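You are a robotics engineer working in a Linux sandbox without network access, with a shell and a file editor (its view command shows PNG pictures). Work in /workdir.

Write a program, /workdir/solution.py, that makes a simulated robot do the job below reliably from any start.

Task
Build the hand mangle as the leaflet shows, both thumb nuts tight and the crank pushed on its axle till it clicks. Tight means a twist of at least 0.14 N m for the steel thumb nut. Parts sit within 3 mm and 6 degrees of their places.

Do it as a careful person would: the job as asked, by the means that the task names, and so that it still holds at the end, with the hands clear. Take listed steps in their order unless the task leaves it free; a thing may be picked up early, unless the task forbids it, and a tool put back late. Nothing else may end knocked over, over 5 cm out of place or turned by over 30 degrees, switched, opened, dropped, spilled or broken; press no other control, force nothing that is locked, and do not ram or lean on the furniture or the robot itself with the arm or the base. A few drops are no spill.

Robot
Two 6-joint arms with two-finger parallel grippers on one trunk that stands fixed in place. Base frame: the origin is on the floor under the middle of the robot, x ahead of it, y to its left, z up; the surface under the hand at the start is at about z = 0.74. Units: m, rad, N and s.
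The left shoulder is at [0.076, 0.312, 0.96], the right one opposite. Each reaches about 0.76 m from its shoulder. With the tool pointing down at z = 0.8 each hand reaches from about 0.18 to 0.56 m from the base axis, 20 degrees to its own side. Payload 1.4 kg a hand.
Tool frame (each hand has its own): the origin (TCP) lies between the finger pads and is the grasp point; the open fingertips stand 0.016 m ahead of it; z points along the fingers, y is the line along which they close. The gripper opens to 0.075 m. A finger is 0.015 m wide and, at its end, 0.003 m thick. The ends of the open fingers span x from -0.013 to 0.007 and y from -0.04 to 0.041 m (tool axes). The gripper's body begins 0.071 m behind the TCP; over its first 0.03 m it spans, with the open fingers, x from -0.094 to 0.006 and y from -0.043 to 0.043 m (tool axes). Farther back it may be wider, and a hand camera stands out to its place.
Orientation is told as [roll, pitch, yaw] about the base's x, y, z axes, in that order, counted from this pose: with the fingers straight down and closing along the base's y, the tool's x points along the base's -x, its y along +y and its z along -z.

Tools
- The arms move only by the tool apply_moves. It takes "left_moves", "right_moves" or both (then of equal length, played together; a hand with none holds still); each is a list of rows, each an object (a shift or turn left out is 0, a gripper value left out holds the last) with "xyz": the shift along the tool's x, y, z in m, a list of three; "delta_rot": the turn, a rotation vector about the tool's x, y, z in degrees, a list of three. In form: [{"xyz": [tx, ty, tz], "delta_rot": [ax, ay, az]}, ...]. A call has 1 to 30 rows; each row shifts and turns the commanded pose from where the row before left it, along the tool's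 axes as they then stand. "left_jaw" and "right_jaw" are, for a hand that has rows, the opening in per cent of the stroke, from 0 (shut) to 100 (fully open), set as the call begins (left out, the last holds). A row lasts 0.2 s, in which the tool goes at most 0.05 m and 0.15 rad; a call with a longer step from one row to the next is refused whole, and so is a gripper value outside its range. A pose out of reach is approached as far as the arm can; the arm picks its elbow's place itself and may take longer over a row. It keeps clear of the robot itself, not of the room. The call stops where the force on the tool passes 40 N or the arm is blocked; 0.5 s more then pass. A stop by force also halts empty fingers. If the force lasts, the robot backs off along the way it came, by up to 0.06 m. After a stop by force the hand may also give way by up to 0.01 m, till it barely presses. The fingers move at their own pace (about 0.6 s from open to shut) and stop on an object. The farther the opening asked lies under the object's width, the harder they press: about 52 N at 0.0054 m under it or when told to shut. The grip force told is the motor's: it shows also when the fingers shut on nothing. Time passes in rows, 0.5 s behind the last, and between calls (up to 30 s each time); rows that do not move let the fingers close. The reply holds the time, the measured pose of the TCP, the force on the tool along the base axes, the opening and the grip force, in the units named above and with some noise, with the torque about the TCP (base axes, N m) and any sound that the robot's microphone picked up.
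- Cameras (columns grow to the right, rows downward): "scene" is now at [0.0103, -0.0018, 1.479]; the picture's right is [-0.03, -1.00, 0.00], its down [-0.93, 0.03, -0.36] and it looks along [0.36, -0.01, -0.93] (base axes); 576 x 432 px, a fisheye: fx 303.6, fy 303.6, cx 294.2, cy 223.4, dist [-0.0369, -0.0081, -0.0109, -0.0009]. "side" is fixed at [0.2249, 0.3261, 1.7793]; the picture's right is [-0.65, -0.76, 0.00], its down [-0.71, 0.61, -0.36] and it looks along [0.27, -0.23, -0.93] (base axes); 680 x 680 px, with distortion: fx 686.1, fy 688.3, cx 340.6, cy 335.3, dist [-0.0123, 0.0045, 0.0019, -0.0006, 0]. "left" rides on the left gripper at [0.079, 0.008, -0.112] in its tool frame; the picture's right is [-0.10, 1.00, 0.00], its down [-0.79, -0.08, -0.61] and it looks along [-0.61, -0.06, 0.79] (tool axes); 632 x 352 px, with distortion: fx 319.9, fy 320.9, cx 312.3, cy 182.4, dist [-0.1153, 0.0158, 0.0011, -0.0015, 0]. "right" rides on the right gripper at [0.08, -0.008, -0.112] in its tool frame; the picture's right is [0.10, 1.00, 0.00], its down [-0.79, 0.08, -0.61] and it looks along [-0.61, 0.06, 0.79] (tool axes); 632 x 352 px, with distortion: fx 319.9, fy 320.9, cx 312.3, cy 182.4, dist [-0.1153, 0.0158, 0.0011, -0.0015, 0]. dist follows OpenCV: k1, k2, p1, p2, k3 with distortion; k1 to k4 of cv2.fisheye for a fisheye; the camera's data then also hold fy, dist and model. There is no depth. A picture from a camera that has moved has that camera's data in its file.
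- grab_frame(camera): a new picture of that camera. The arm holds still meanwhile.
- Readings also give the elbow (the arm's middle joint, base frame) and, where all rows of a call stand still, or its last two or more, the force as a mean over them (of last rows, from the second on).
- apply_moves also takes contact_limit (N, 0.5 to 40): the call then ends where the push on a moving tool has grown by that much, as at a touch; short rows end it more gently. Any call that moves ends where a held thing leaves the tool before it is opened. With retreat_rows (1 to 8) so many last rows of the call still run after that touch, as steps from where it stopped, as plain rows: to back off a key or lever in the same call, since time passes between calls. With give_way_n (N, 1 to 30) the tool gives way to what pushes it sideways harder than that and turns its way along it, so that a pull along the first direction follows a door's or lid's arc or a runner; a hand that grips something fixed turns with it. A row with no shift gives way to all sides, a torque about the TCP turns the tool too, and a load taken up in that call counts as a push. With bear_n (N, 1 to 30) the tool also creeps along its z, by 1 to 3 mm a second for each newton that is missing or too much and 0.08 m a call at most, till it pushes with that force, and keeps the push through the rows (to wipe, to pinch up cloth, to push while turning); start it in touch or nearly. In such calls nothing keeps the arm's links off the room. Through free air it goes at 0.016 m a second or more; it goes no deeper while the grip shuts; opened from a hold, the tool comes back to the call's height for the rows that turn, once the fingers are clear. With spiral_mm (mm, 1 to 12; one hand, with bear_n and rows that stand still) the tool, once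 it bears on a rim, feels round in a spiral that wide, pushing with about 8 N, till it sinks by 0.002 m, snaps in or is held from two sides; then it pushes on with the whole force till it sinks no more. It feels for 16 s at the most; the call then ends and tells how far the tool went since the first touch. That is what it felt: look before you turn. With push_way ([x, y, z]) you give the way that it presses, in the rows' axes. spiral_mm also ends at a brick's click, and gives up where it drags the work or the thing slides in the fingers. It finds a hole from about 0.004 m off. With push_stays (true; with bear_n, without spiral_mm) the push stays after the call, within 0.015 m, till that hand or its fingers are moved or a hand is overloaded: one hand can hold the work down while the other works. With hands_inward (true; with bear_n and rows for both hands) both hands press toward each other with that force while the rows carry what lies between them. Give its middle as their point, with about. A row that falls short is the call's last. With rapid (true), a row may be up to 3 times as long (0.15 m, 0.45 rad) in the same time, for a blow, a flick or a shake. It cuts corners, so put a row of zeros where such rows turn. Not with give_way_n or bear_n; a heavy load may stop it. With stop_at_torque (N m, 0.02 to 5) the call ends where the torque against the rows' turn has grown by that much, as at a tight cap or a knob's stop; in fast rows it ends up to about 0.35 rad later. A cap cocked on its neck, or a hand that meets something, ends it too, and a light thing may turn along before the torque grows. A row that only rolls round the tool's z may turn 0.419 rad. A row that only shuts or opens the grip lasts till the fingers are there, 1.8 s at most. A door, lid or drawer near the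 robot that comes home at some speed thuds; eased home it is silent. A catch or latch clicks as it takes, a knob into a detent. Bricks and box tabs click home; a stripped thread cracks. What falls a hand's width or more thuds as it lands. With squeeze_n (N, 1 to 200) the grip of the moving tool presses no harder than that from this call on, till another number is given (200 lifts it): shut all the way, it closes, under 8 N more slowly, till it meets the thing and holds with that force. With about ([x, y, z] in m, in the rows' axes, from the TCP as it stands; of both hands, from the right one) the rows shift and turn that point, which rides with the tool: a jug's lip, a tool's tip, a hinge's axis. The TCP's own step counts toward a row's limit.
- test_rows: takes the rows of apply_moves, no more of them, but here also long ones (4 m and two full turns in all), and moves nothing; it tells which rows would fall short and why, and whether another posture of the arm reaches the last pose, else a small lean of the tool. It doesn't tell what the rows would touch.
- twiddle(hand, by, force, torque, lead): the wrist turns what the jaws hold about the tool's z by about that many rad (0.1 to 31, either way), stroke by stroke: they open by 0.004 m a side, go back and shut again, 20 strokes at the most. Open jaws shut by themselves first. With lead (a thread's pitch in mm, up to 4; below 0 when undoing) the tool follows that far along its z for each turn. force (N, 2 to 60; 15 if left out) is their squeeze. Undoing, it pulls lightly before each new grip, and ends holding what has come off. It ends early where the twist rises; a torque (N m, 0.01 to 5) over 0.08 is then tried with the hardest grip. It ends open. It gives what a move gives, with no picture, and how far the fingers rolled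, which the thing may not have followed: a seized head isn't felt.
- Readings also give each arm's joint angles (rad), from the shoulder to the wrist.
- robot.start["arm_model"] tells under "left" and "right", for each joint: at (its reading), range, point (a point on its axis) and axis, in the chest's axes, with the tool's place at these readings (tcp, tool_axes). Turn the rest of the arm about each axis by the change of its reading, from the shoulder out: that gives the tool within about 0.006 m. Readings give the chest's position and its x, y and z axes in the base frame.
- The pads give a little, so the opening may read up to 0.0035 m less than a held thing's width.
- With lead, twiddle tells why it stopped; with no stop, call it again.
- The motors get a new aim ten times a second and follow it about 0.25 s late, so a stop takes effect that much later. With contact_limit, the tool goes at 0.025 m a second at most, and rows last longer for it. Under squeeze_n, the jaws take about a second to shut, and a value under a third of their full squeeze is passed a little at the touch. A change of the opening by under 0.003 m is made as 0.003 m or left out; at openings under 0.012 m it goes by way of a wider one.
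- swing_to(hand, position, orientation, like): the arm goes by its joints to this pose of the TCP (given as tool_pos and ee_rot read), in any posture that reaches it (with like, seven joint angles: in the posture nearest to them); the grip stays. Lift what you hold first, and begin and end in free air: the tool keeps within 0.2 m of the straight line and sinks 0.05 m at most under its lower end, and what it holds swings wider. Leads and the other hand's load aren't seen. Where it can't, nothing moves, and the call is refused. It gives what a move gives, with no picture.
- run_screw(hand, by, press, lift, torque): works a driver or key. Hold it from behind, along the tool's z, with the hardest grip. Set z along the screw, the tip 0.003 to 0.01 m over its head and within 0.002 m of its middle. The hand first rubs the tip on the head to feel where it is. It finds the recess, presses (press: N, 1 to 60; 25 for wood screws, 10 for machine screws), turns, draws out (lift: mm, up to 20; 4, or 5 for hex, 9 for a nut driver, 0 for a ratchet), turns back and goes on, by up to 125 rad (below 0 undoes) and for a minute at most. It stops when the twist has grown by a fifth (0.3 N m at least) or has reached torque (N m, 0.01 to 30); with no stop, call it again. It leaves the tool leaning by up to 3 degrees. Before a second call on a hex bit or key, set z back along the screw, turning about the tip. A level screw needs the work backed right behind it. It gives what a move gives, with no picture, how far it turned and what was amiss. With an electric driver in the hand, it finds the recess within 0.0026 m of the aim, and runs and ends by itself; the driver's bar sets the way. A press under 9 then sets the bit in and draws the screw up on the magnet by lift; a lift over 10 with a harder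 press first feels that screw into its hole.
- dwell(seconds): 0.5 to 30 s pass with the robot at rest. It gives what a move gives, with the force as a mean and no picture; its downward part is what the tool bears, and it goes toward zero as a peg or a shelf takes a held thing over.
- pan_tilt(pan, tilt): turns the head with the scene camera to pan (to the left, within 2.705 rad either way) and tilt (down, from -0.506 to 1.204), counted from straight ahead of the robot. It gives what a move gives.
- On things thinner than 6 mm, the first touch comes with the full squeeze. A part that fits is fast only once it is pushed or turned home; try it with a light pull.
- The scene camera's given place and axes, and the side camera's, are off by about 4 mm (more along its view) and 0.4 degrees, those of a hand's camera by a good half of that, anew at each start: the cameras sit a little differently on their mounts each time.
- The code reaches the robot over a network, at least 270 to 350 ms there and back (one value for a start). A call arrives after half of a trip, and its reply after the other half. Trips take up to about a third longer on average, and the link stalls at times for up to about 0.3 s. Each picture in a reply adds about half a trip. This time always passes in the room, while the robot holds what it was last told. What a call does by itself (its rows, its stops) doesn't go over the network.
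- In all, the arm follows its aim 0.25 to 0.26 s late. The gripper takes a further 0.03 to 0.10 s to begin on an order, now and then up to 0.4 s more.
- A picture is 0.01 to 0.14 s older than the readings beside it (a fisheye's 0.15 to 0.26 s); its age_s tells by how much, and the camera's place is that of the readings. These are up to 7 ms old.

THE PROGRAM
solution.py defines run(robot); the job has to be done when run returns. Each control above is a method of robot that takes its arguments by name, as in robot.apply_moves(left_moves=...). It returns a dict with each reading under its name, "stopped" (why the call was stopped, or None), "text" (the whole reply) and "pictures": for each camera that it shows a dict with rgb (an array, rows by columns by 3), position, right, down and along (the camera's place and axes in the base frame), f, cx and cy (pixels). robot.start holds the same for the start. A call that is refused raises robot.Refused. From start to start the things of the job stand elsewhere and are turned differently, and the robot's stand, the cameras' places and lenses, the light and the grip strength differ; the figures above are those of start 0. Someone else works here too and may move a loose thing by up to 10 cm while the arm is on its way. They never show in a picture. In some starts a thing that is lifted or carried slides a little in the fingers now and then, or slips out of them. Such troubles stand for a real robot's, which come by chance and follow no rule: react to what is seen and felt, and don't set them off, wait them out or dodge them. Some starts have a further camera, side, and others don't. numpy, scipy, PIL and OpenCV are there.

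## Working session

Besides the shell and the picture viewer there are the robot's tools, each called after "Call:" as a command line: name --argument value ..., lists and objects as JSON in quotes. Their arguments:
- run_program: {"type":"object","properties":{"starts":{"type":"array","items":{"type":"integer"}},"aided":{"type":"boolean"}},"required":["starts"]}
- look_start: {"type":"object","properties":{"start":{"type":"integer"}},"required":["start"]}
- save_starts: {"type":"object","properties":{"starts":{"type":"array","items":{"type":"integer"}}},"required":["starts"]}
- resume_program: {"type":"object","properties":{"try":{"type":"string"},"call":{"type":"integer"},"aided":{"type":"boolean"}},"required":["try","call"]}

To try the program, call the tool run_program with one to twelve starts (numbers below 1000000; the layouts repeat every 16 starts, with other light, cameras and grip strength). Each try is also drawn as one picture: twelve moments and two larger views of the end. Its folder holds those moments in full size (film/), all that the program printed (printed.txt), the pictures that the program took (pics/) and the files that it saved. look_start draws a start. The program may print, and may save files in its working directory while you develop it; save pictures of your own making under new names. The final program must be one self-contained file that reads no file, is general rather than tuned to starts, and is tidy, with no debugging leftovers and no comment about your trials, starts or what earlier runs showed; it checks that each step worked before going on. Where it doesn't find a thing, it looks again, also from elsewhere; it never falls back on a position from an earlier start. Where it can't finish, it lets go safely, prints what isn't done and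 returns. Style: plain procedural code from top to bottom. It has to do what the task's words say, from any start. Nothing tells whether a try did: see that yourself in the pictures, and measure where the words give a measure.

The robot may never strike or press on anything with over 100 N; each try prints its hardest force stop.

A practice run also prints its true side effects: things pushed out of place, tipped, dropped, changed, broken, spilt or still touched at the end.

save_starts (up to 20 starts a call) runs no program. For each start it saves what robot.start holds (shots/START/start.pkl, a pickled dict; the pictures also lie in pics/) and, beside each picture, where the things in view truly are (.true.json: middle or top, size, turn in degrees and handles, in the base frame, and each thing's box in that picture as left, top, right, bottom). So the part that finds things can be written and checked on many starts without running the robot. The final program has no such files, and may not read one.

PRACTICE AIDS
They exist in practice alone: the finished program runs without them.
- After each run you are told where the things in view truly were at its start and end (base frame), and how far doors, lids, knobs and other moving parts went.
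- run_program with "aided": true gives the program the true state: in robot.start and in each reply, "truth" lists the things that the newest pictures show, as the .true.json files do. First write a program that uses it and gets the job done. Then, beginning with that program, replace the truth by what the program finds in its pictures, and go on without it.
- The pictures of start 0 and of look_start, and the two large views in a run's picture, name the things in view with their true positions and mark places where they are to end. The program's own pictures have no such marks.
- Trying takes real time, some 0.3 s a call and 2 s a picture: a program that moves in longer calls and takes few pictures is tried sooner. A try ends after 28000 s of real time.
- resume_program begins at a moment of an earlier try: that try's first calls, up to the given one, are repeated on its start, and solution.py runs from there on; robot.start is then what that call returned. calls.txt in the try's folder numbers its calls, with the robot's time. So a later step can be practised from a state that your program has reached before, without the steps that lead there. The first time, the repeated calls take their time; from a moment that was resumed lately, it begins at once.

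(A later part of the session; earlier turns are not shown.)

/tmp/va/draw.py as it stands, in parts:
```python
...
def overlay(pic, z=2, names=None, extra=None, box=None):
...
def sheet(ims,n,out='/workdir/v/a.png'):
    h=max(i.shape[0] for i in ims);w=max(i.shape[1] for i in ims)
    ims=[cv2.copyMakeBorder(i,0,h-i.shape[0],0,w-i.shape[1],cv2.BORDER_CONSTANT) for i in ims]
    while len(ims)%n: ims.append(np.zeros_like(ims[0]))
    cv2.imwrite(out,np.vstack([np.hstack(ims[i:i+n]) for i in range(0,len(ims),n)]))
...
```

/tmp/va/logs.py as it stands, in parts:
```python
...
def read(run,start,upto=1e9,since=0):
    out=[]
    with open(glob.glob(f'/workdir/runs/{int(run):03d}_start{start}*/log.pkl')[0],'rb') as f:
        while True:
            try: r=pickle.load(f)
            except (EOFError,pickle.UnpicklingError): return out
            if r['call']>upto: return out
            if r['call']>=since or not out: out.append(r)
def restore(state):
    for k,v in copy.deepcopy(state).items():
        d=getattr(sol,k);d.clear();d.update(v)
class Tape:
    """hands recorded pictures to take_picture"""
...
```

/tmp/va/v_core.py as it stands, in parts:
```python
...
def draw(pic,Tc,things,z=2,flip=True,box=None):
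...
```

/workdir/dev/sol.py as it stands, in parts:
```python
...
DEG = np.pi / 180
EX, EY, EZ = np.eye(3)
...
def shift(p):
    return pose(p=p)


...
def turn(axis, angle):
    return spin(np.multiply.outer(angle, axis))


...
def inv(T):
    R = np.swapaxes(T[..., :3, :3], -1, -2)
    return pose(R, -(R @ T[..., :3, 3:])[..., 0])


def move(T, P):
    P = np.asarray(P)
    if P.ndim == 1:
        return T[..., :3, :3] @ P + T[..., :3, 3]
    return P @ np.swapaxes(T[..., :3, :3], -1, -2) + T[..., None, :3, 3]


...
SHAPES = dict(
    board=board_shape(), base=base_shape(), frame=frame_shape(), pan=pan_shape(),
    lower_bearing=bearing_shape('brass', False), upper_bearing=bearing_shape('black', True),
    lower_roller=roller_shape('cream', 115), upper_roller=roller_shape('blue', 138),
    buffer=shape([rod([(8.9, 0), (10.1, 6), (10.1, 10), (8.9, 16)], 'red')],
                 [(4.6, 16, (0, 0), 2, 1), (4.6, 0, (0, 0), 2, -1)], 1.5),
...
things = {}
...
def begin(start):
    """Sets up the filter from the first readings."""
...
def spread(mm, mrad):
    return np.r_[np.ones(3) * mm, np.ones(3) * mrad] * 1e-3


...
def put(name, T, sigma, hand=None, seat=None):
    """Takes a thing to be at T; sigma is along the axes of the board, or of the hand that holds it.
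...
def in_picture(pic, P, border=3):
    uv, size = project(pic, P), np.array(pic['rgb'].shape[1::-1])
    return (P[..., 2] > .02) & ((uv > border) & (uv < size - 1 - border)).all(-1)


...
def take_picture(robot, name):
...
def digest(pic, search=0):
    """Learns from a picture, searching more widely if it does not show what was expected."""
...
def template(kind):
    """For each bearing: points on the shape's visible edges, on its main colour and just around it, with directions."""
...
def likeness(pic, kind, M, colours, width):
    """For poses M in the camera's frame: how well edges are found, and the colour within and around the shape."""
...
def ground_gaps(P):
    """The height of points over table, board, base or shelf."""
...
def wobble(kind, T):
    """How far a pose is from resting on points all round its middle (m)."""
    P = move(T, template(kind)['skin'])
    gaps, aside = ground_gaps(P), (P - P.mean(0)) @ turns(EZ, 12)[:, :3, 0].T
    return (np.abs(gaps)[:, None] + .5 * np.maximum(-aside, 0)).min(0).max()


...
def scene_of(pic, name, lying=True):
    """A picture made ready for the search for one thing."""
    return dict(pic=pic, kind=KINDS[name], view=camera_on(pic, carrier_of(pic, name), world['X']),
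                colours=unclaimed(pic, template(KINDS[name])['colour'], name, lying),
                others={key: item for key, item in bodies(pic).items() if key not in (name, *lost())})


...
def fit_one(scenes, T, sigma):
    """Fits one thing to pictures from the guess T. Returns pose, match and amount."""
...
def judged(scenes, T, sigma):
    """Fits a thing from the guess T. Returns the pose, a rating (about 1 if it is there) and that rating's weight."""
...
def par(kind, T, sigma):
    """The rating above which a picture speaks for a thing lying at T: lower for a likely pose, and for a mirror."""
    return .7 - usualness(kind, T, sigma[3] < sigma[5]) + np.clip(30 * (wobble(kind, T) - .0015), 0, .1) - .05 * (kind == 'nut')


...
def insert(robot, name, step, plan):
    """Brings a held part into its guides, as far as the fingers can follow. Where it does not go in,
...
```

```bash
cd /workdir; cat src/b_shapes.py; cat dev/t_n.py dev/t_w.py dev/t_disc.py
```

```text
# ---------------------------------------------------------------- shapes, made of convex pieces

GLOSSY = ('steel', 'grey')


def hull(points, colour, blunt=0):
    """A convex piece. The edges of a blunt one are rounded and count for less in a picture."""
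    V = np.array(points, float) * MM
    H = ConvexHull(V)
    planes, face = np.unique(H.equations.round(7) + 0., axis=0, return_inverse=True)
    edges = [(*V[np.delete(corners, k)], planes[face[i], :3], planes[face[j], :3])
             for i, corners in enumerate(H.simplices) for k, j in enumerate(H.neighbors[i])
             if i < j and planes[face[i], :3] @ planes[face[j], :3] < 0.9999]
    V = V[H.vertices]
    mid = (V.min(0) + V.max(0)) / 2
    return dict(V=V, planes=planes, edges=edges, colour=colour, blunt=blunt, faces=H.points[H.simplices],
                mid=mid, radius=np.linalg.norm(V - mid, axis=1).max())


def box(x, y, z, colour, blunt=0):
    return hull(grid(x, y, z), colour, blunt)


def circle(r, h, centre=(0, 0), axis=2, n=28):
    a = np.arange(n) * 2 * np.pi / n
    return np.roll(np.c_[centre[0] + r * np.cos(a), centre[1] + r * np.sin(a), np.full(n, h)], axis + 1, axis=1)


def rod(profile, colour, centre=(0, 0), axis=2):
    return hull(np.vstack([circle(r, h, centre, axis) for r, h in profile]), colour)


def outside(pieces, P):
    """How far the points P lie outside the pieces, at least."""
    return np.min([(P @ c['planes'][:, :3].T + c['planes'][:, 3]).max(-1) for c in pieces], axis=0)


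def shape(pieces, holes=(), step=3):
    """Pieces with points along their edges. A row of 'edges' holds place, direction, the two faces' normals,
    weight, sort (0 a corner, 1 a crease, 2 the rim of a hole, 3 a line on a round surface), spacing and gloss."""
    rows = []
    for c in pieces:
        for a, b, m, n in c['edges']:
            length = np.linalg.norm(b - a)
            count = max(1, round(min(length / MM / step, 6 + length / MM / step / 2)))
            rows += [np.r_[a + (t + .5) / count * (b - a), (b - a) / length, m, n, 1 / (1 + c['blunt']),
                           3 * (m @ n > .93), length / count, c['colour'] in GLOSSY] for t in range(count)]
    E = np.array(rows)
    out, side = unit(E[:, 6:9] + E[:, 9:12]), unit(E[:, 6:9] - E[:, 9:12])
    over, left, right = (outside(pieces, E[:, :3] + 2e-4 * d) < 0 for d in (out, side, -side))
    crease = over & (left != right) & (E[:, 13] == 0)
    E[crease, 13] = 1
    E = E[crease | ~(over | left | right)]
    for r, h, centre, axis, sign in holes:
        C = circle(r, h, centre, axis, 16) * MM
        normal, outward = np.eye(3)[axis] * sign, unit(C - C.mean(0))
        E = np.vstack([E, np.c_[C, np.cross(normal, outward), [normal] * 16, -outward, [[1, 2, r * MM * .4, 0]] * 16]])
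    V = np.vstack([c['V'] for c in pieces])
    mid = (V.min(0) + V.max(0)) / 2
    return dict(pieces=pieces, edges=E, V=V, mid=mid, radius=np.linalg.norm(V - mid, axis=1).max())


def skin(pieces, step):
    """Points all over the pieces' surfaces, about step mm apart."""
    P = [c['V'] for c in pieces]
    for corners in np.concatenate([c['faces'] for c in pieces]):
        n = int(np.linalg.norm(corners - np.roll(corners, 1, 0), axis=1).max() / MM / step * 2) + 1
        w = grid(np.arange(n + 1), np.arange(n + 1))
        w = w[w.sum(1) <= n] / n
        P.append(np.c_[w, 1 - w.sum(1)] @ corners)
    P = np.vstack(P)
    P = P[outside(pieces, P) > -1e-5]
    P = P[np.argsort(-np.linalg.norm(P - P.mean(0), axis=1))]
    return P[np.unique(np.floor(P / MM / step + .5), axis=0, return_index=True)[1]]


BOTH = (1, -1)
BOARD_X, BOARD_Y, TABLE_X, TABLE_Z = (-249, 99), (-384.5, 361.3), -285, -11
FRAME_JIGS, ROLLER_JIGS, APRON_JIG, BAR_JIG = (-20, 55), (341, 277), -255, (-190, -10)
STUD_X, STUD_Y, STUD_TOP, BASE_TOP, FRAME_TOP, SOCKET_X = 17.5, 97, 160, 22, 116, -55


def board_shape():
    P = [box(BOARD_X, BOARD_Y, (TABLE_Z, 0), 'brown')]
    for s in BOTH:
        P += [box((x + 9 * s, x + 15.8 * s), (171, 219), (0, 12), 'wood') for x in FRAME_JIGS]
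        P += [box((-65 + 52 * e, -65 + 68 * e), (y + 16.4 * s, y + 21.3 * s), (0, 8), 'wood')
              for y in ROLLER_JIGS for e in BOTH]
        P += [box((-15 + 61 * s, -15 + 68.6 * s), (-30, 30), (0, 7), 'wood'),
              box((-45, 15), (131.2 * s, 138.7 * s), (0, 7), 'wood'),
              box((-35, 35), (APRON_JIG + 6.6 * s, APRON_JIG + 13.4 * s), (0, 12.2), 'wood')]
    return shape(P, step=4)


def base_shape():
    P = [box((-75, 44), (-129, 129), (0, BASE_TOP), 'wood', 9)]
    for s in BOTH:
        P += [hull([(x, STUD_Y * s + e * y, BASE_TOP + z) for x in (-27, 27)
                    for y, z in ((8.6, 0), (14, 0), (14, 6), (10.4, 6), (8.6, 3))], 'green', 1) for e in BOTH]
        P += [box((28.8 * s, 31.5 * s), (-50, 50), (BASE_TOP, 27), 'wood', 1),
              box((SOCKET_X + 6.7 * s, SOCKET_X + 12.9 * s), (-58, 58), (BASE_TOP, 36), 'wood'),
              box((SOCKET_X - 6.7, SOCKET_X + 6.7), (50.7 * s, 58 * s), (BASE_TOP, 36), 'wood'),
              rod([(3, BASE_TOP), (3.1, STUD_TOP - 2), (1.8, STUD_TOP)], 'steel', (STUD_X * s, STUD_Y * s))]
    return shape(P)


def frame_shape():
    P = [box((7.2 * s, 28 * s), (-7.8, 7.8), (0, 94), 'green') for s in BOTH]
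    return shape(P + [box((-7.2, 7.2), (-7.8, 7.8), (0, 22), 'green')], [(3.7, 94, (STUD_X, 0), 2, 1)], 2)


def bearing_shape(colour, upper):
    """An H of two flanges and a web with a V groove; the upper one is upside down and has a pin."""
    P = []
    cheek = ((13, 0), (9.8, 0), (8.5, 3), (8.5, 15.7), (9.8, 18.7), (13, 18.7))
    for s in BOTH:
        parts = [[(s * x, y, z) for y in (-13, 13) for x, z in ((0, 0), (5.3, 0), (6.6, 3), (6.6, 18.7), (0, 12.1))]]
        parts += [[(s * x, e * y, z) for y, z in cheek for x in (13, 6.6 if z else 5.3)] for e in BOTH]
        P += [hull([(x, y, 18.7 - z if upper else z) for x, y, z in part], colour) for part in parts]
    if upper:
        P.append(rod([(4, 18.7), (4, 25.7), (2.5, 27.7)], colour))
    return shape(P, step=1.5)


def roller_shape(colour, long_end):
    return shape([rod([(17, -83), (17, 83)], colour, axis=1)] +
                 [rod([(6, 83 * s), (6, (end - 1.5) * s), (4.5, end * s)], 'steel', axis=1)
                  for s, end in ((1, 115), (-1, long_end))], step=2.5)


def pan_shape():
    P = [box((-26.2, 26.2), (-79.2, 79.2), (0, 1.5), 'grey')]
    corner = ((26.2, 76.8), (27.8, 76.8), (26.6, 79.6), (23.8, 80.8), (23.8, 79.2))
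    for s in BOTH:
        P += [box((26.2 * s, 27.8 * s), (-76.8, 76.8), (0, 18), 'grey'), box((-23.8, 23.8), (79.2 * s, 80.8 * s), (0, 18), 'grey')]
        P += [hull([(s * x, e * y, z) for x, y in corner for z in (0, 18)], 'grey', 3) for e in BOTH]
    return shape(P)


def finger_shape(s):
    knuckle = [(x, s * y, -11) for x in (-26, 6.5) for y in (0, 7.5)]
    tip = [(x, s * y, 16) for x in (-6.5, 6.5) for y in (0, 2.8)]
    root = [(x, s * y, z) for x in (-72, 6.5) for y in (4.4, 25) for z in (-53, -62)]
    return shape([hull(tip + knuckle, 'black'), hull(knuckle + root, 'black', 3)])


SHAPES = dict(
    board=board_shape(), base=base_shape(), frame=frame_shape(), pan=pan_shape(),
    lower_bearing=bearing_shape('brass', False), upper_bearing=bearing_shape('black', True),
    lower_roller=roller_shape('cream', 115), upper_roller=roller_shape('blue', 138),
    buffer=shape([rod([(8.9, 0), (10.1, 6), (10.1, 10), (8.9, 16)], 'red')],
                 [(4.6, 16, (0, 0), 2, 1), (4.6, 0, (0, 0), 2, -1)], 1.5),
    bar=shape([box((-27, 27), (-112, 112), (0, 14), 'wood')],
              [(3.8, 14, (STUD_X * s, STUD_Y * s), 2, 1) for s in BOTH]),
    nut=shape([rod([(6, 0), (6, 6)], 'steel'), rod([(12, 6), (12, 17)], 'steel')],
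              [(3.3, 17, (0, 0), 2, 1), (3.3, 0, (0, 0), 2, -1)], 1.5),
    apron=shape([box((-6, 6), (-50, 50), (0, 47.5), 'wood'), box((-19.7, 19.7), (-74.7, 74.7), (47.5, 55.7), 'wood', 1)]),
    crank=shape([rod([(12, 0), (12, -21)], 'red', axis=1), box((-11.6, 11.6), (-18.4, -11.7), (-71.4, -9.6), 'red', 1),
                 rod([(12, -18.4), (12, -58), (10, -60)], 'wood', (-60, 0), 1)], [(7.6, 0, (0, 0), 1, 1)], 2))
FINGERS = {s: finger_shape(s) for s in BOTH}
PALM = shape([box((-94, 8), (-48, 48), (-101, -64), 'black')], step=50)
WRIST = shape([rod([(40, -101), (52, -150), (52, -260)], 'black', (-44, 0)), box((0, 100), (-18, 18), (-140, -104), 'black')], step=900)
FOREARM = shape([hull([(x, y, x / 4 + z) for x in (-40, 290) for y in (-48, 48) for z in (-55, 55)], 'white')], step=900)
HAND_ZONE = shape([box((-130, 135), (-88, 88), (-290, -65), 'white'),
                   hull([*grid((-130, 45), (-88, 88), [-65]), *grid((-40, 40), (-70, 70), [45])], 'white')], step=900)
LEAFLET = hull([(x + z * .25, y, z) for x in (122, 300) for y in (-290, 330) for z in (-11, 320)], 'white')
ROOM = shape([box((-280, 900), (-900, 900), (-60, TABLE_Z), 'wood'), LEAFLET,
              box((-280, 400), (-900, -500), (-11, 45), 'white')], step=900)
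UNKNOWN = shape([box((-290, 120), (-460, 400), (-11, 35), 'white')], step=900)
APRON_ZONE = shape([box((-23, 23), (-78, 78), (0, 59), 'wood')], step=900)
TRUNK = shape([box((-200, 170), (-440, 440), (787, 864), 'black'), box((-200, 70), (-80, 80), (0, 1600), 'black')] +
              [box((0, 116), (252 * s, 348 * s), (840, 1010), 'black') for s in BOTH], step=900)


"""overlay sheet of logged pictures: t_n.py run start call[,call..] [zoom] [box] - belief as it was after the picture"""
import sys,numpy as np,sol,logs,draw,copy
calls=[int(c) for c in sys.argv[3].split(",")];L=logs.read(sys.argv[1],sys.argv[2],max(calls)+12,min(calls));z=float(sys.argv[4]) if len(sys.argv)>4 else 1
box=eval(sys.argv[5]) if len(sys.argv)>5 else None
P=[r for r in L if r['kind']=='picture'];ims=[]
for c in calls:
    r=[r for r in P if r['call']>=c][0];logs.restore(r['state']);sol.album.clear()
    pic=sol.look(logs.Tape(r),r['camera']) if r['camera']!='scene' else sol.digest(sol.take_picture(logs.Tape(r),'scene'))
    print(r['call'],round(pic['match'],2),{k:(round(float(m),2),round(a)) for k,(m,a) in pic['matches'].items()})
    ims.append(draw.label(draw.overlay(pic,z,box=box),str(r['call'])))
draw.sheet(ims,max(1,min(len(ims),int(1300/ims[0].shape[1]))))
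"""crops round a true board point in all hand pictures of a run up to a call: t_w.py run start x,y,z lastcall [half]"""
import sys,numpy as np,sol,logs,draw,cv2
from sol import *
p=np.array(eval(sys.argv[3]))*1e-3;h=int(sys.argv[5]) if len(sys.argv)>5 else 36
a,b=([0]+[int(c) for c in sys.argv[4].split('-')])[-2:]
ims=[];L=logs.read(sys.argv[1],sys.argv[2],b,a)
for r in L:
    if r['kind']=='picture' and r['camera']!='scene' and a<=r['call']<=b:
        logs.restore(r['state']);pic=take_picture(logs.Tape(r),r['camera']);digest(pic)
        C=move(inv(camera(pic)),p)
        if in_picture(pic,C,5):
            u,v=project(pic,C).round().astype(int);im=np.pad(pic['rgb'][...,::-1],((h,h),(h,h),(0,0)))[v:v+2*h,u:u+2*h]
            ims.append(draw.label(cv2.resize(im,(216,216),interpolation=cv2.INTER_CUBIC),f"{r['call']} d{np.linalg.norm(C):.2f}"))
draw.sheet(ims[:18],6)
"""replay discover on logged pictures: t_disc.py run start name a b x,y,z"""
import sys,re,logs,sol
from sol import *
np.set_printoptions(precision=2,suppress=True,linewidth=200)
run,s,name,a,b=sys.argv[1:6];p=np.array(eval(sys.argv[6]))*1e-3
L=logs.read(run,s,int(b),int(a));begin(L[0]['reply']);pics=[]
for r in L:
    if r['kind']=='picture':
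        logs.restore(r['state']);pic=digest(take_picture(logs.Tape(r),r['camera']));pics.append(pic)
        things.pop(name,None);v=discover(name,pics);mid=shape_of(name)['mid']
        near=[(round(float(w),2),round(float(np.linalg.norm(move(T,mid)-p)*1e3)),round(float(T[2,2]),1),round(float(wobble(KINDS[name],T)*1e3),1)) for w,T,sg in sorted(pic[name],key=lambda o:-o[0])[:4]]
        sc=scene_of(pic,name);C=move(inv(camera(pic)),p);u,w=project(pic,C).astype(int)
        tt=sc['colours'][0][max(w-8,0):w+8,max(u-8,0):u+8].mean()/127 if in_picture(pic,C) else -1
        print(r['call'],'vote %.2f'%v,name in things and (middle(name)*1e3).round(),'tint %.2f'%tt,near,flush=True)
```

```bash
cd /workdir/dev; timeout 100 python3 /tmp/tr.py 020 60 874 900 steel 2>&1 | tail -8; cat /tmp/tr.py; timeout 200 python3 t_w.py 020 60 -122.8,-104.7,8 876-892 30
```

```text
885 right [-123.6 -107.3    8.5] {'size': [0.025, 0.025, 0.017], 'yaw': 53.0, 'tilt': 180, 'foot_top_z': [0.751, 0.768]}
885 right [-143.4 -346.6    8.5] {'size': [0.025, 0.025, 0.017], 'yaw': 115.0, 'tilt': 0, 'foot_top_z': [0.751, 0.768]}
889 left [-123.6 -107.3    8.5] {'size': [0.025, 0.025, 0.017], 'yaw': 53.0, 'tilt': 180, 'foot_top_z': [0.751, 0.768]}
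889 left [-143.3 -346.6    8.5] {'size': [0.025, 0.025, 0.017], 'yaw': 115.0, 'tilt': 0, 'foot_top_z': [0.751, 0.768]}
893 left [-123.6 -107.4    8.5] {'size': [0.025, 0.025, 0.017], 'yaw': 53.0, 'tilt': 180, 'foot_top_z': [0.751, 0.768]}
893 left [-143.3 -346.6    8.5] {'size': [0.025, 0.025, 0.017], 'yaw': 115.0, 'tilt': 0, 'foot_top_z': [0.751, 0.768]}
900 left [ 23.1  98.7 196.5] {'size': [0.025, 0.025, 0.017], 'yaw': 145.0, 'tilt': 179, 'foot_top_z': [0.938, 0.955]}
900 left [-143.2 -346.6    8.5] {'size': [0.025, 0.025, 0.017], 'yaw': 115.0, 'tilt': 0, 'foot_top_z': [0.751, 0.768]}
"""true places of a kind through a run: tr.py run start a b truename"""
import sys;sys.path.insert(0,'/workdir/dev')
import logs,sol
from sol import *
np.set_printoptions(precision=1,suppress=True,linewidth=200)
run,s,a,b,nm=sys.argv[1],int(sys.argv[2]),int(sys.argv[3]),int(sys.argv[4]),sys.argv[5]
L=logs.read(run,s,b,a);begin(L[0]['reply']);last=None
for r in L[1:]:
    if r['kind']=='picture' and r['camera']!='scene':
        logs.restore(r['state'])
        for x in r['reply']['truth']:
            if nm in x['name']:
                p=move(stand(),np.array(x['centre']))*1e3;k=(tuple(x['centre']),x['yaw'],x['tilt'])
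                if k!=last: print(r['call'],r['camera'],p,{a:b for a,b in x.items() if a not in('name','centre','box')})
                last=k
    elif r['kind']=='move' and (r['reply'].get('stopped') or r['reply'].get('heard')):
        print(r['call'],r['reply']['stopped'],r['reply'].get('heard'),[(r['reply'][h+'_opening'],r['reply'][h+'_gripper_force']) for h in SIDE])
```

View /workdir/dev/v/a.png

```text
The path /workdir/dev/v/a.png does not exist. Please provide a valid path.
```

```bash
cd /workdir/dev; timeout 250 python3 t_disc.py 020 60 nut_1 877 893 -123.6,-107.3,8.5
```

```text
879 vote 0.34 [-123. -114.    8.] tint 0.94 [(0.34, 7, 1.0, 0.0), (0.34, 7, 1.0, 0.0), (0.33, 7, 1.0, 0.0), (0.33, 7, 1.0, 0.0)]
881 vote 0.30 [-123. -114.    8.] tint 0.97 [(0.28, 5, 1.0, 0.0), (0.23, 4, 1.0, 0.0), (0.23, 4, 1.0, 0.0), (0.22, 4, 1.0, 0.0)]
883 vote 0.59 [-125. -111.    8.] tint 0.95 [(0.31, 3, 1.0, 0.0), (0.31, 3, 1.0, 0.0), (0.3, 3, 1.0, 0.0), (0.3, 3, 1.0, 0.0)]
885 vote 0.62 [-122. -114.    8.] tint 0.94 [(0.31, 7, 1.0, 0.0), (0.3, 7, 1.0, 0.0), (0.3, 7, 1.0, 0.0), (0.3, 7, 1.0, 0.0)]
889 vote 1.63 [-122. -109.    9.] tint 0.95 [(0.34, 3, 1.0, 0.0), (0.33, 3, 1.0, 0.0), (0.33, 3, 1.0, 0.0), (0.32, 3, -1.0, 0.0)]
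893 vote 2.02 [-122. -109.    9.] tint 0.93 [(0.39, 2, -1.0, 0.0), (0.38, 2, -1.0, 0.0), (0.37, 5, 1.0, 0.0), (0.37, 2, -1.0, 0.0)]
```

```bash
cd /workdir/dev; grep -n "def sheet" -A14 draw.py; ls -la /workdir/v | tail -3
```

```text
15:def sheet(ims,n,out='/workdir/v/a.png'):
16-    h=max(i.shape[0] for i in ims);w=max(i.shape[1] for i in ims)
17-    ims=[cv2.copyMakeBorder(i,0,h-i.shape[0],0,w-i.shape[1],cv2.BORDER_CONSTANT) for i in ims]
18-    while len(ims)%n: ims.append(np.zeros_like(ims[0]))
19-    cv2.imwrite(out,np.vstack([np.hstack(ims[i:i+n]) for i in range(0,len(ims),n)]))
20-def label(a,t):
21-    cv2.putText(a,t,(3,13),cv2.FONT_HERSHEY_SIMPLEX,.45,(0,0,0),3);cv2.putText(a,t,(3,13),cv2.FONT_HERSHEY_SIMPLEX,.45,(255,255,255),1);return a
drwxr-xr-x 10 agent agent   4096 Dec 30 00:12 ..
-rw-r--r--  1 agent agent 233234 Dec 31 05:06 a.png
-rw-r--r--  1 agent agent 693450 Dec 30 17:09 b.png
```

View /workdir/v/a.png

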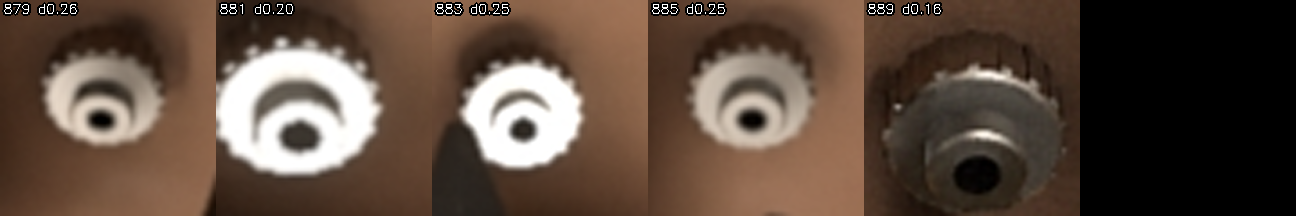

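```bash
cd /workdir; ls runs | cut -c1-3 | uniq -c | tr '\n' ' '; echo; for f in runs/0{14,15,16,17,18,19,20}_start*/say.txt; do awk -v f=$f '/PLAN/{n=$5} /STAGE/{n=$4} /Stopped in.*left the tool/{split(f,a,"/"); print a[2], $1, n, $5, $9}' $f; done 2>/dev/null > /tmp/slips.txt; awk '{sub(/_[12]$/,"",$3); c[$3]++} END{for(k in c) print k,c[k]}' /tmp/slips.txt | sort -k2 -n; grep apron /tmp/slips.txt; grep -H -E "STAGE nut.*up \[[^]]*-(1\.|0\.[7-9]) *\]" runs/*/say.txt | cut -c1-220 | head
```

```text
      1 002       1 003       1 004       3 005       3 006      10 007       4 008       4 009       2 010       2 011       2 012       6 013       6 014      11 015       4 016      12 017      12 018      12 019      12 020 
crank 1
bar 2
lower_bearing 3
upper_bearing 3
frame 5
pan 6
apron 7
buffer 7
nut 15
014_start5 [65 apron lay_down 5
018_start39 [43 apron lay_down 1
018_start43 [908 apron pick 3
020_start63 [925 apron try_step 22
020_start63 [967 apron pick 5
020_start65 [848 apron try_step 25
020_start68 [907 apron sink 5
runs/015_start5/say.txt:[833 2012s] STAGE nut_2 [  52.3 -179.8    8.5] up [ 0.  0. -1.] None
runs/015_start5/say.txt:[833 2012s] STAGE nut_2 [  52.3 -179.8    8.5] up [ 0.  0. -1.] None
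runs/015_start5/say.txt:[833 2012s] STAGE nut_2 [  52.3 -179.8    8.5] up [ 0.  0. -1.] None
runs/018_start45/say.txt:[656 1573s] STAGE nut_1 [-213.8 -119.6    8. ] up [ 0.  0. -1.] ('right', 4.5, array([  48.6, -350.2,   12. ]), array([-1.,  0.,  0.]), 20, 50)
runs/018_start45/say.txt:[728 1763s] STAGE nut_1 [  68.5 -340.9    7.8] up [ 0. -0. -1.] ('right', 4.7, array([  15.5, -346. ,   12. ]), array([-1.,  0.,  0.]), 20, 50)
```

```bash
cd /workdir/dev; cat logs.py; timeout 200 python3 t_n.py 020 63 929,931,971,973,975,977 1
```

```text
import pickle,glob,numpy as np,copy
import sol
def read(run,start,upto=1e9,since=0):
    out=[]
    with open(glob.glob(f'/workdir/runs/{int(run):03d}_start{start}*/log.pkl')[0],'rb') as f:
        while True:
            try: r=pickle.load(f)
            except (EOFError,pickle.UnpicklingError): return out
            if r['call']>upto: return out
            if r['call']>=since or not out: out.append(r)
def restore(state):
    for k,v in copy.deepcopy(state).items():
        d=getattr(sol,k);d.clear();d.update(v)
class Tape:
    """hands recorded pictures to take_picture"""
    def __init__(s,rec=None): s.rec=rec
    def grab_frame(s,camera): return s.rec['reply']
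    def pan_tilt(s,**k): return s.last
    def dwell(s,**k): return s.last
def replay(L):
    """re-runs the belief over a survey log; yields each hand picture before it is digested"""
    sol.begin(L[0]['reply']);tape=Tape()
    for rec in L[1:]:
        if rec['kind']=='move':
            sol.note(rec['reply']);tape.last=rec['reply']
            for h,a in rec['aims'].items(): sol.arms[h]['aim']=a
        elif rec['kind']=='picture':
            tape.rec=rec
            if rec['camera']=='scene': sol.find_board(tape)
            else: yield sol.take_picture(tape,rec['camera'])
NAMES={'drip pan':'pan','side frame':'frame','lower bearing':'lower_bearing','upper bearing':'upper_bearing','rubber buffer':'buffer','lower roller':'lower_roller','upper roller':'upper_roller','pressure bar':'bar','feed apron':'apron','steel thumb nut':'nut','mangle crank':'crank'}
def layout(s):
    """true middles on the board at the start: (kind, middle, yaw, tilt), and the board origin"""
    import json
    out=[]
    for f in glob.glob(f'/workdir/shots/{s%16}/pics/*.true.json'):
        for t in json.load(open(f))['things']:
            if t['name'] in NAMES and not any(o['centre']==t['centre'] for o in out): out.append(t)
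    o=np.array([t['centre'] for t in out if t['name']=='pressure bar'][0])+[.19,.01,-.015]
    return [(NAMES[t['name']],np.array(t['centre'])-o,t['yaw'],t['tilt']) for t in out],o
929 0.76 {'board': (0.9, 239), 'base': (0.65, 31), 'frame_1': (0.69, 74), 'frame_2': (0.81, 63), 'lower_roller': (0.76, 66), 'upper_roller': (0.65, 65), 'crank': (0.66, 83), 'upper_bearing_1': (0.72, 49), 'upper_bearing_2': (0.52, 13), 'lower_bearing_1': (0.79, 35), 'lower_bearing_2': (0.77, 10), 'nut_1': (0.66, 6), 'pan': (0.56, 67), 'bar': (0.93, 77), 'nut_2': (0.84, 38), 'buffer_2': (0.41, 6)}
931 0.0 {}
971 0.75 {'board': (0.7, 180), 'base': (0.65, 87), 'frame_1': (0.87, 58), 'lower_roller': (0.92, 37), 'upper_roller': (0.87, 45), 'upper_bearing_1': (0.57, 15), 'lower_bearing_1': (0.67, 7), 'nut_1': (0.53, 1), 'pan': (0.68, 41), 'bar': (0.91, 97), 'nut_2': (0.49, 23)}
973 0.75 {'board': (0.73, 165), 'base': (0.71, 128), 'frame_1': (0.87, 58), 'frame_2': (0.77, 62), 'lower_roller': (0.86, 54), 'upper_roller': (0.84, 95), 'upper_bearing_1': (0.58, 26), 'upper_bearing_2': (0.6, 28), 'lower_bearing_1': (0.49, 9), 'nut_1': (0.68, 3), 'buffer_2': (0.44, 7), 'pan': (0.64, 64), 'bar': (0.91, 108), 'nut_2': (0.61, 18)}
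975 0.69 {'board': (0.71, 188), 'base': (0.65, 84), 'frame_1': (0.87, 42), 'lower_roller': (0.97, 4), 'lower_bearing_1': (0.63, 10), 'pan': (0.67, 31)}
977 0.75 {'board': (0.83, 231), 'base': (0.66, 136), 'frame_1': (0.78, 64), 'frame_2': (0.89, 44), 'lower_roller': (0.73, 54), 'upper_roller': (0.75, 57), 'crank': (0.68, 72), 'upper_bearing_1': (0.5, 23), 'lower_bearing_1': (0.56, 10), 'lower_bearing_2': (0.93, 5), 'pan': (0.62, 69), 'bar': (0.92, 76), 'nut_2': (0.77, 29)}
```

View /workdir/v/a.png

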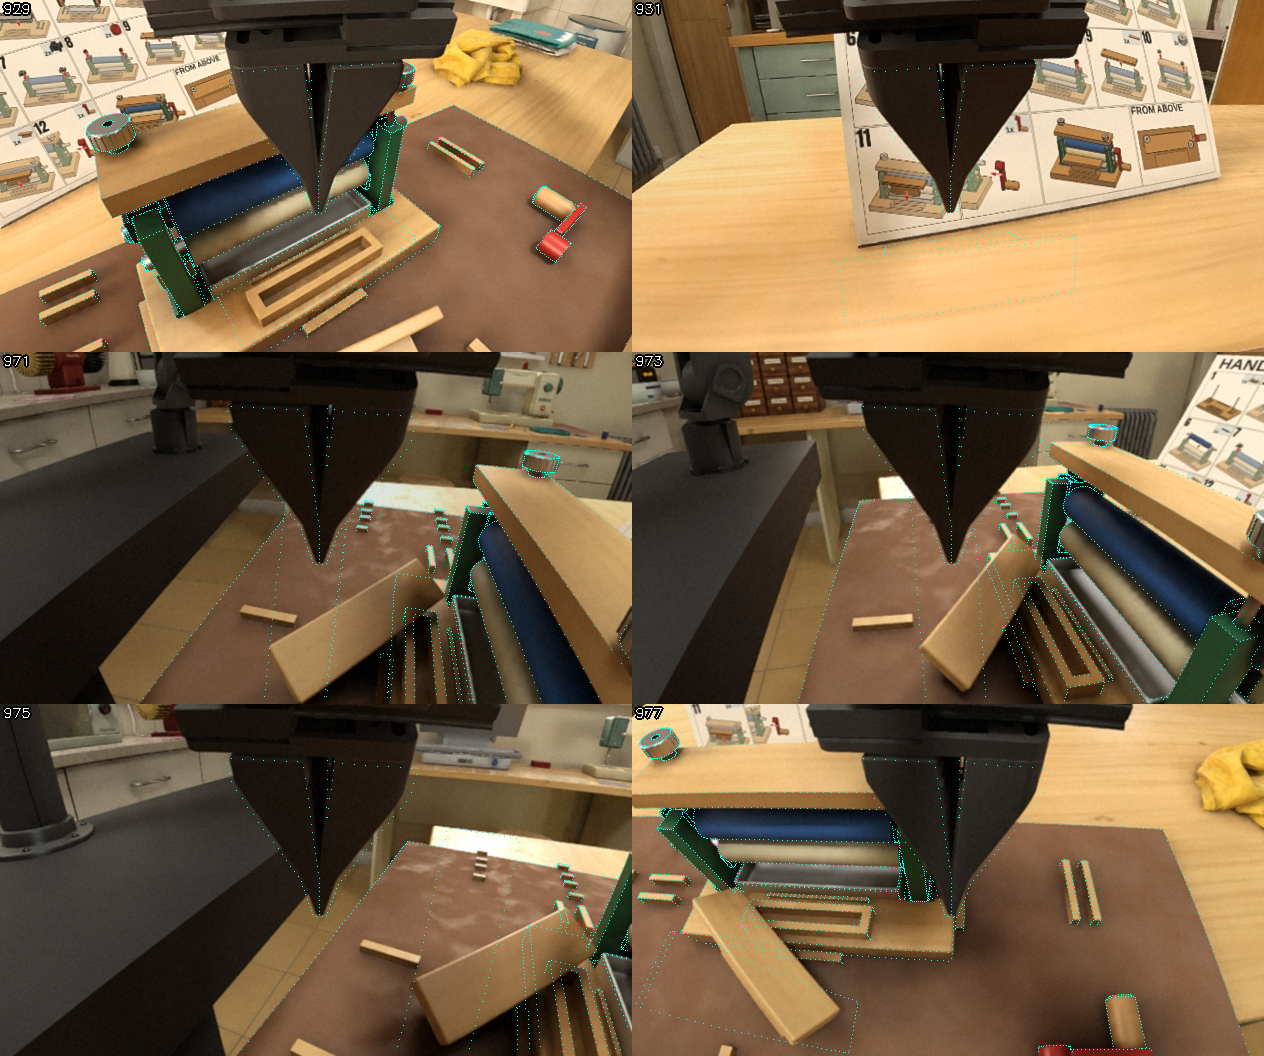

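```bash
cd /workdir/dev; (timeout 250 python3 t_disc.py 020 63 apron 970 981 -104.7,27.5,28.6 > /tmp/d63.txt 2>&1 &) ; timeout 250 python3 t_disc.py 020 65 apron 851 866 -153.7,10.9,16.6; sleep 3; echo; cat /tmp/d63.txt; timeout 100 python3 /tmp/tr.py 020 63 969 974 apron
```

```text
852 vote 0.05 False tint 0.89 [(0.02, 5, 0.3, 2.3), (0.0, 222, 1.0, 0.5), (-0.02, 444, 0.3, 2.3), (-0.02, 434, 0.3, 2.3)]
857 vote 0.17 [ 92. 218.  19.] tint -1.00 [(0.12, 316, 0.7, 7.6), (0.07, 330, 0.4, 13.5), (-0.03, 417, 0.3, 2.3), (-0.04, 322, 0.7, 3.8)]
859 vote 0.09 [277. -76.   2.] tint -1.00 [(0.05, 439, 0.3, 2.3), (0.03, 442, 0.3, 2.3), (0.02, 435, 0.3, 2.3), (-0.05, 472, 0.3, 2.3)]
861 vote 0.24 [275. -60.   2.] tint 0.90 [(0.08, 443, 0.3, 2.3), (0.05, 3, -0.0, 3.6), (-0.05, 6, 0.3, 2.3), (-0.05, 446, 0.3, 2.3)]
864 vote 0.26 [279. -85.   2.] tint -1.00 [(0.04, 451, 0.3, 2.3), (-0.14, 438, 0.3, 2.3), (-0.15, 454, 0.3, 2.3), (-0.17, 418, 0.3, 2.3)]
866 vote 0.35 [279. -85.   2.] tint 0.93 [(0.11, 425, 0.3, 2.3), (0.09, 427, 0.3, 2.3), (0.04, 339, 1.0, 0.0), (0.02, 6, -0.0, 5.9)]

971 vote 0.00 False tint 0.49 [(0.01, 32, 0.3, 20.1), (-0.16, 19, 0.4, 20.6), (-0.16, 228, 0.3, 2.3), (-0.26, 22, 0.3, 21.3)]
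973 vote -0.45 False tint 0.48 [(-0.05, 134, 1.0, 0.0), (-0.06, 193, 1.0, 0.0), (-0.18, 43, 1.0, 22.0), (-0.21, 51, 0.2, 17.8)]
975 vote -0.26 False tint 0.49 [(0.02, 377, 0.0, 13.2), (-0.01, 245, 1.0, 0.0), (-0.08, 417, -0.0, 6.6), (-0.08, 376, 0.0, 12.3)]
977 vote 0.01 False tint 0.92 [(0.04, 51, 1.0, 0.0), (0.01, 424, 1.0, 2.9), (0.0, 428, 1.0, 0.0), (-0.04, 422, 1.0, 0.0)]
971 right [-104.7   27.5   28.6] {'size': [0.15, 0.04, 0.056], 'yaw': -135.0, 'tilt': 33, 'foot_top_z': [0.74, 0.821]}
```

```bash
cd /workdir; cat > /tmp/ap.py <<'E'
import sys,time;sys.path.insert(0,'/workdir/dev')
import logs,sol,draw
from sol import *
np.set_printoptions(precision=2,suppress=True,linewidth=200)
run,s,a,b=sys.argv[1:5];p=np.array(eval(sys.argv[5]))*1e-3;tilt=float(sys.argv[6])*DEG
L=logs.read(run,s,int(b),int(a));begin(L[0]['reply']);pics=[]
for r in L:
    if r['kind']=='picture':
        logs.restore(r['state']);pics.append(digest(take_picture(logs.Tape(r),r['camera'])));pics[-1]['call']=r['call']
import pickle
pickle.dump((pics,{k:getattr(sol,k) for k in r['state']}),open(f'/tmp/ap_{s}.pkl','wb'))
name='apron';things.pop(name,None);scenes=[scene_of(pic,name) for pic in pics];mid=SHAPES['apron']['mid']
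rng=np.random.default_rng(0);n=20000
R=turn(EZ,rng.uniform(0,6.3,n))@turn(EY,np.full(n,tilt)+rng.normal(size=n)*.03)@turn(EZ,rng.uniform(0,3.15,n))
T=shift(p+rng.normal(size=(n,3))*.002)@R@shift(-mid)
sc=np.zeros(n)
for scene in scenes:
    C=move(inv(scene['view']),p)
    if in_picture(scene['pic'],C):
        e,w,ar=np.hstack([likeness(scene['pic'],'apron',B,scene['colours'],7) for B in np.array_split(inv(scene['view'])@T,40)]);sc+=e+.4*w-.3*ar
fits=[judged(scenes,T[i],spread(2,30)) for i in np.argsort(-sc)[:6]]
T=max(fits,key=lambda f:f[1])[0];T=judged(scenes,T,spread(2,30))[0]
np.save(f'/tmp/ap_{s}.npy',T)
print(move(T,mid)*1e3,T[2,:3],'wobble',wobble('apron',T)*1e3,'low',ground_gaps(move(T,template('apron')['skin'])).min()*1e3,'par',par('apron',T,spread(2,30)))
ims=[]
for scene in scenes:
    Tj,rating,weight=judged([scene],T,spread(.5,10));m=fit_one([scene],T,spread(.5,10))[1]
    e,w,ar=likeness(scene['pic'],'apron',(inv(scene['view'])@T)[None],scene['colours'],7)
    print(scene['pic']['call'],'rating %.2f weight %.2f match %.2f'%(rating,weight,m),e,w,ar)
put(name,T,spread(1,10))
for pic in pics[:4]: ims.append(draw.overlay(pic,1))
draw.sheet(ims,2,f'/workdir/v/ap{s}.png')
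E
(timeout 250 python3 /tmp/ap.py 020 63 970 981 -104.7,27.5,28.6 33 > /tmp/d63.txt 2>&1 &) ; timeout 250 python3 /tmp/ap.py 020 65 851 866 -153.7,10.9,16.6 82; sleep 3; cat /tmp/d63.txt
```

```text
[-154.68    9.67   16.82] [0.99 0.   0.15] wobble 6.453840183277442 low 1.366470982355218 par 0.7999999999999999
852 rating 1.11 weight 0.25 match 0.83 [0.32] [0.57] [0.06]
857 rating 0.95 weight 0.16 match 0.74 [0.28] [0.45] [0.23]
859 rating 0.00 weight 0.00 match 0.00 [0.] [0.] [0.]
861 rating 1.13 weight 0.85 match 0.84 [0.55] [0.86] [0.16]
864 rating 0.00 weight 0.00 match 0.00 [-0.] [0.] [0.]
866 rating 1.07 weight 0.90 match 0.79 [0.46] [0.73] [0.07]
Traceback (most recent call last):
  File "/tmp/ap.py", line 11, in <module>
    pickle.dump((pics,{k:getattr(sol,k) for k in r['state']}),open(f'/tmp/ap_{s}.pkl','wb'))
                                                 ~^^^^^^^^^
KeyError: 'state'
```

```bash
cd /workdir; sed -i "s/pics\[-1\]\['call'\]=r\['call'\]/pics[-1]['call']=r['call'];st=r['state']/; s/for k in r\['state'\]}/for k in st}/" /tmp/ap.py; (timeout 250 python3 /tmp/ap.py 020 63 970 981 -104.7,27.5,28.6 33 > /tmp/d63.txt 2>&1 &) ; timeout 250 python3 /tmp/ap.py 020 65 851 866 -153.7,10.9,16.6 82 >/dev/null; sleep 4; cat /tmp/d63.txt; cat dev/bench.sh
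```

```text
[-107.08   28.55   29.05] [-0.52  0.09  0.85] wobble 6.337912176370988 low -2.195340422352824 par 0.7999999999999999
971 rating 0.81 weight 0.82 match 0.64 [0.59] [0.46] [0.04]
973 rating 0.71 weight 0.91 match 0.63 [0.55] [0.41] [0.05]
975 rating 0.66 weight 0.91 match 0.57 [0.56] [0.27] [0.05]
977 rating 0.69 weight 1.18 match 0.57 [0.58] [0.44] [0.2]
#!/bin/bash
cd /workdir/dev
timeout 400 python3 t_bench.py 17 $1 16 17 18 19 20 21 > /tmp/bo1.txt 2>&1 &
timeout 400 python3 t_bench.py 17 $1 22 24 26 27 29 30 > /tmp/bo2.txt 2>&1
wait; cat /tmp/bo1.txt /tmp/bo2.txt
```

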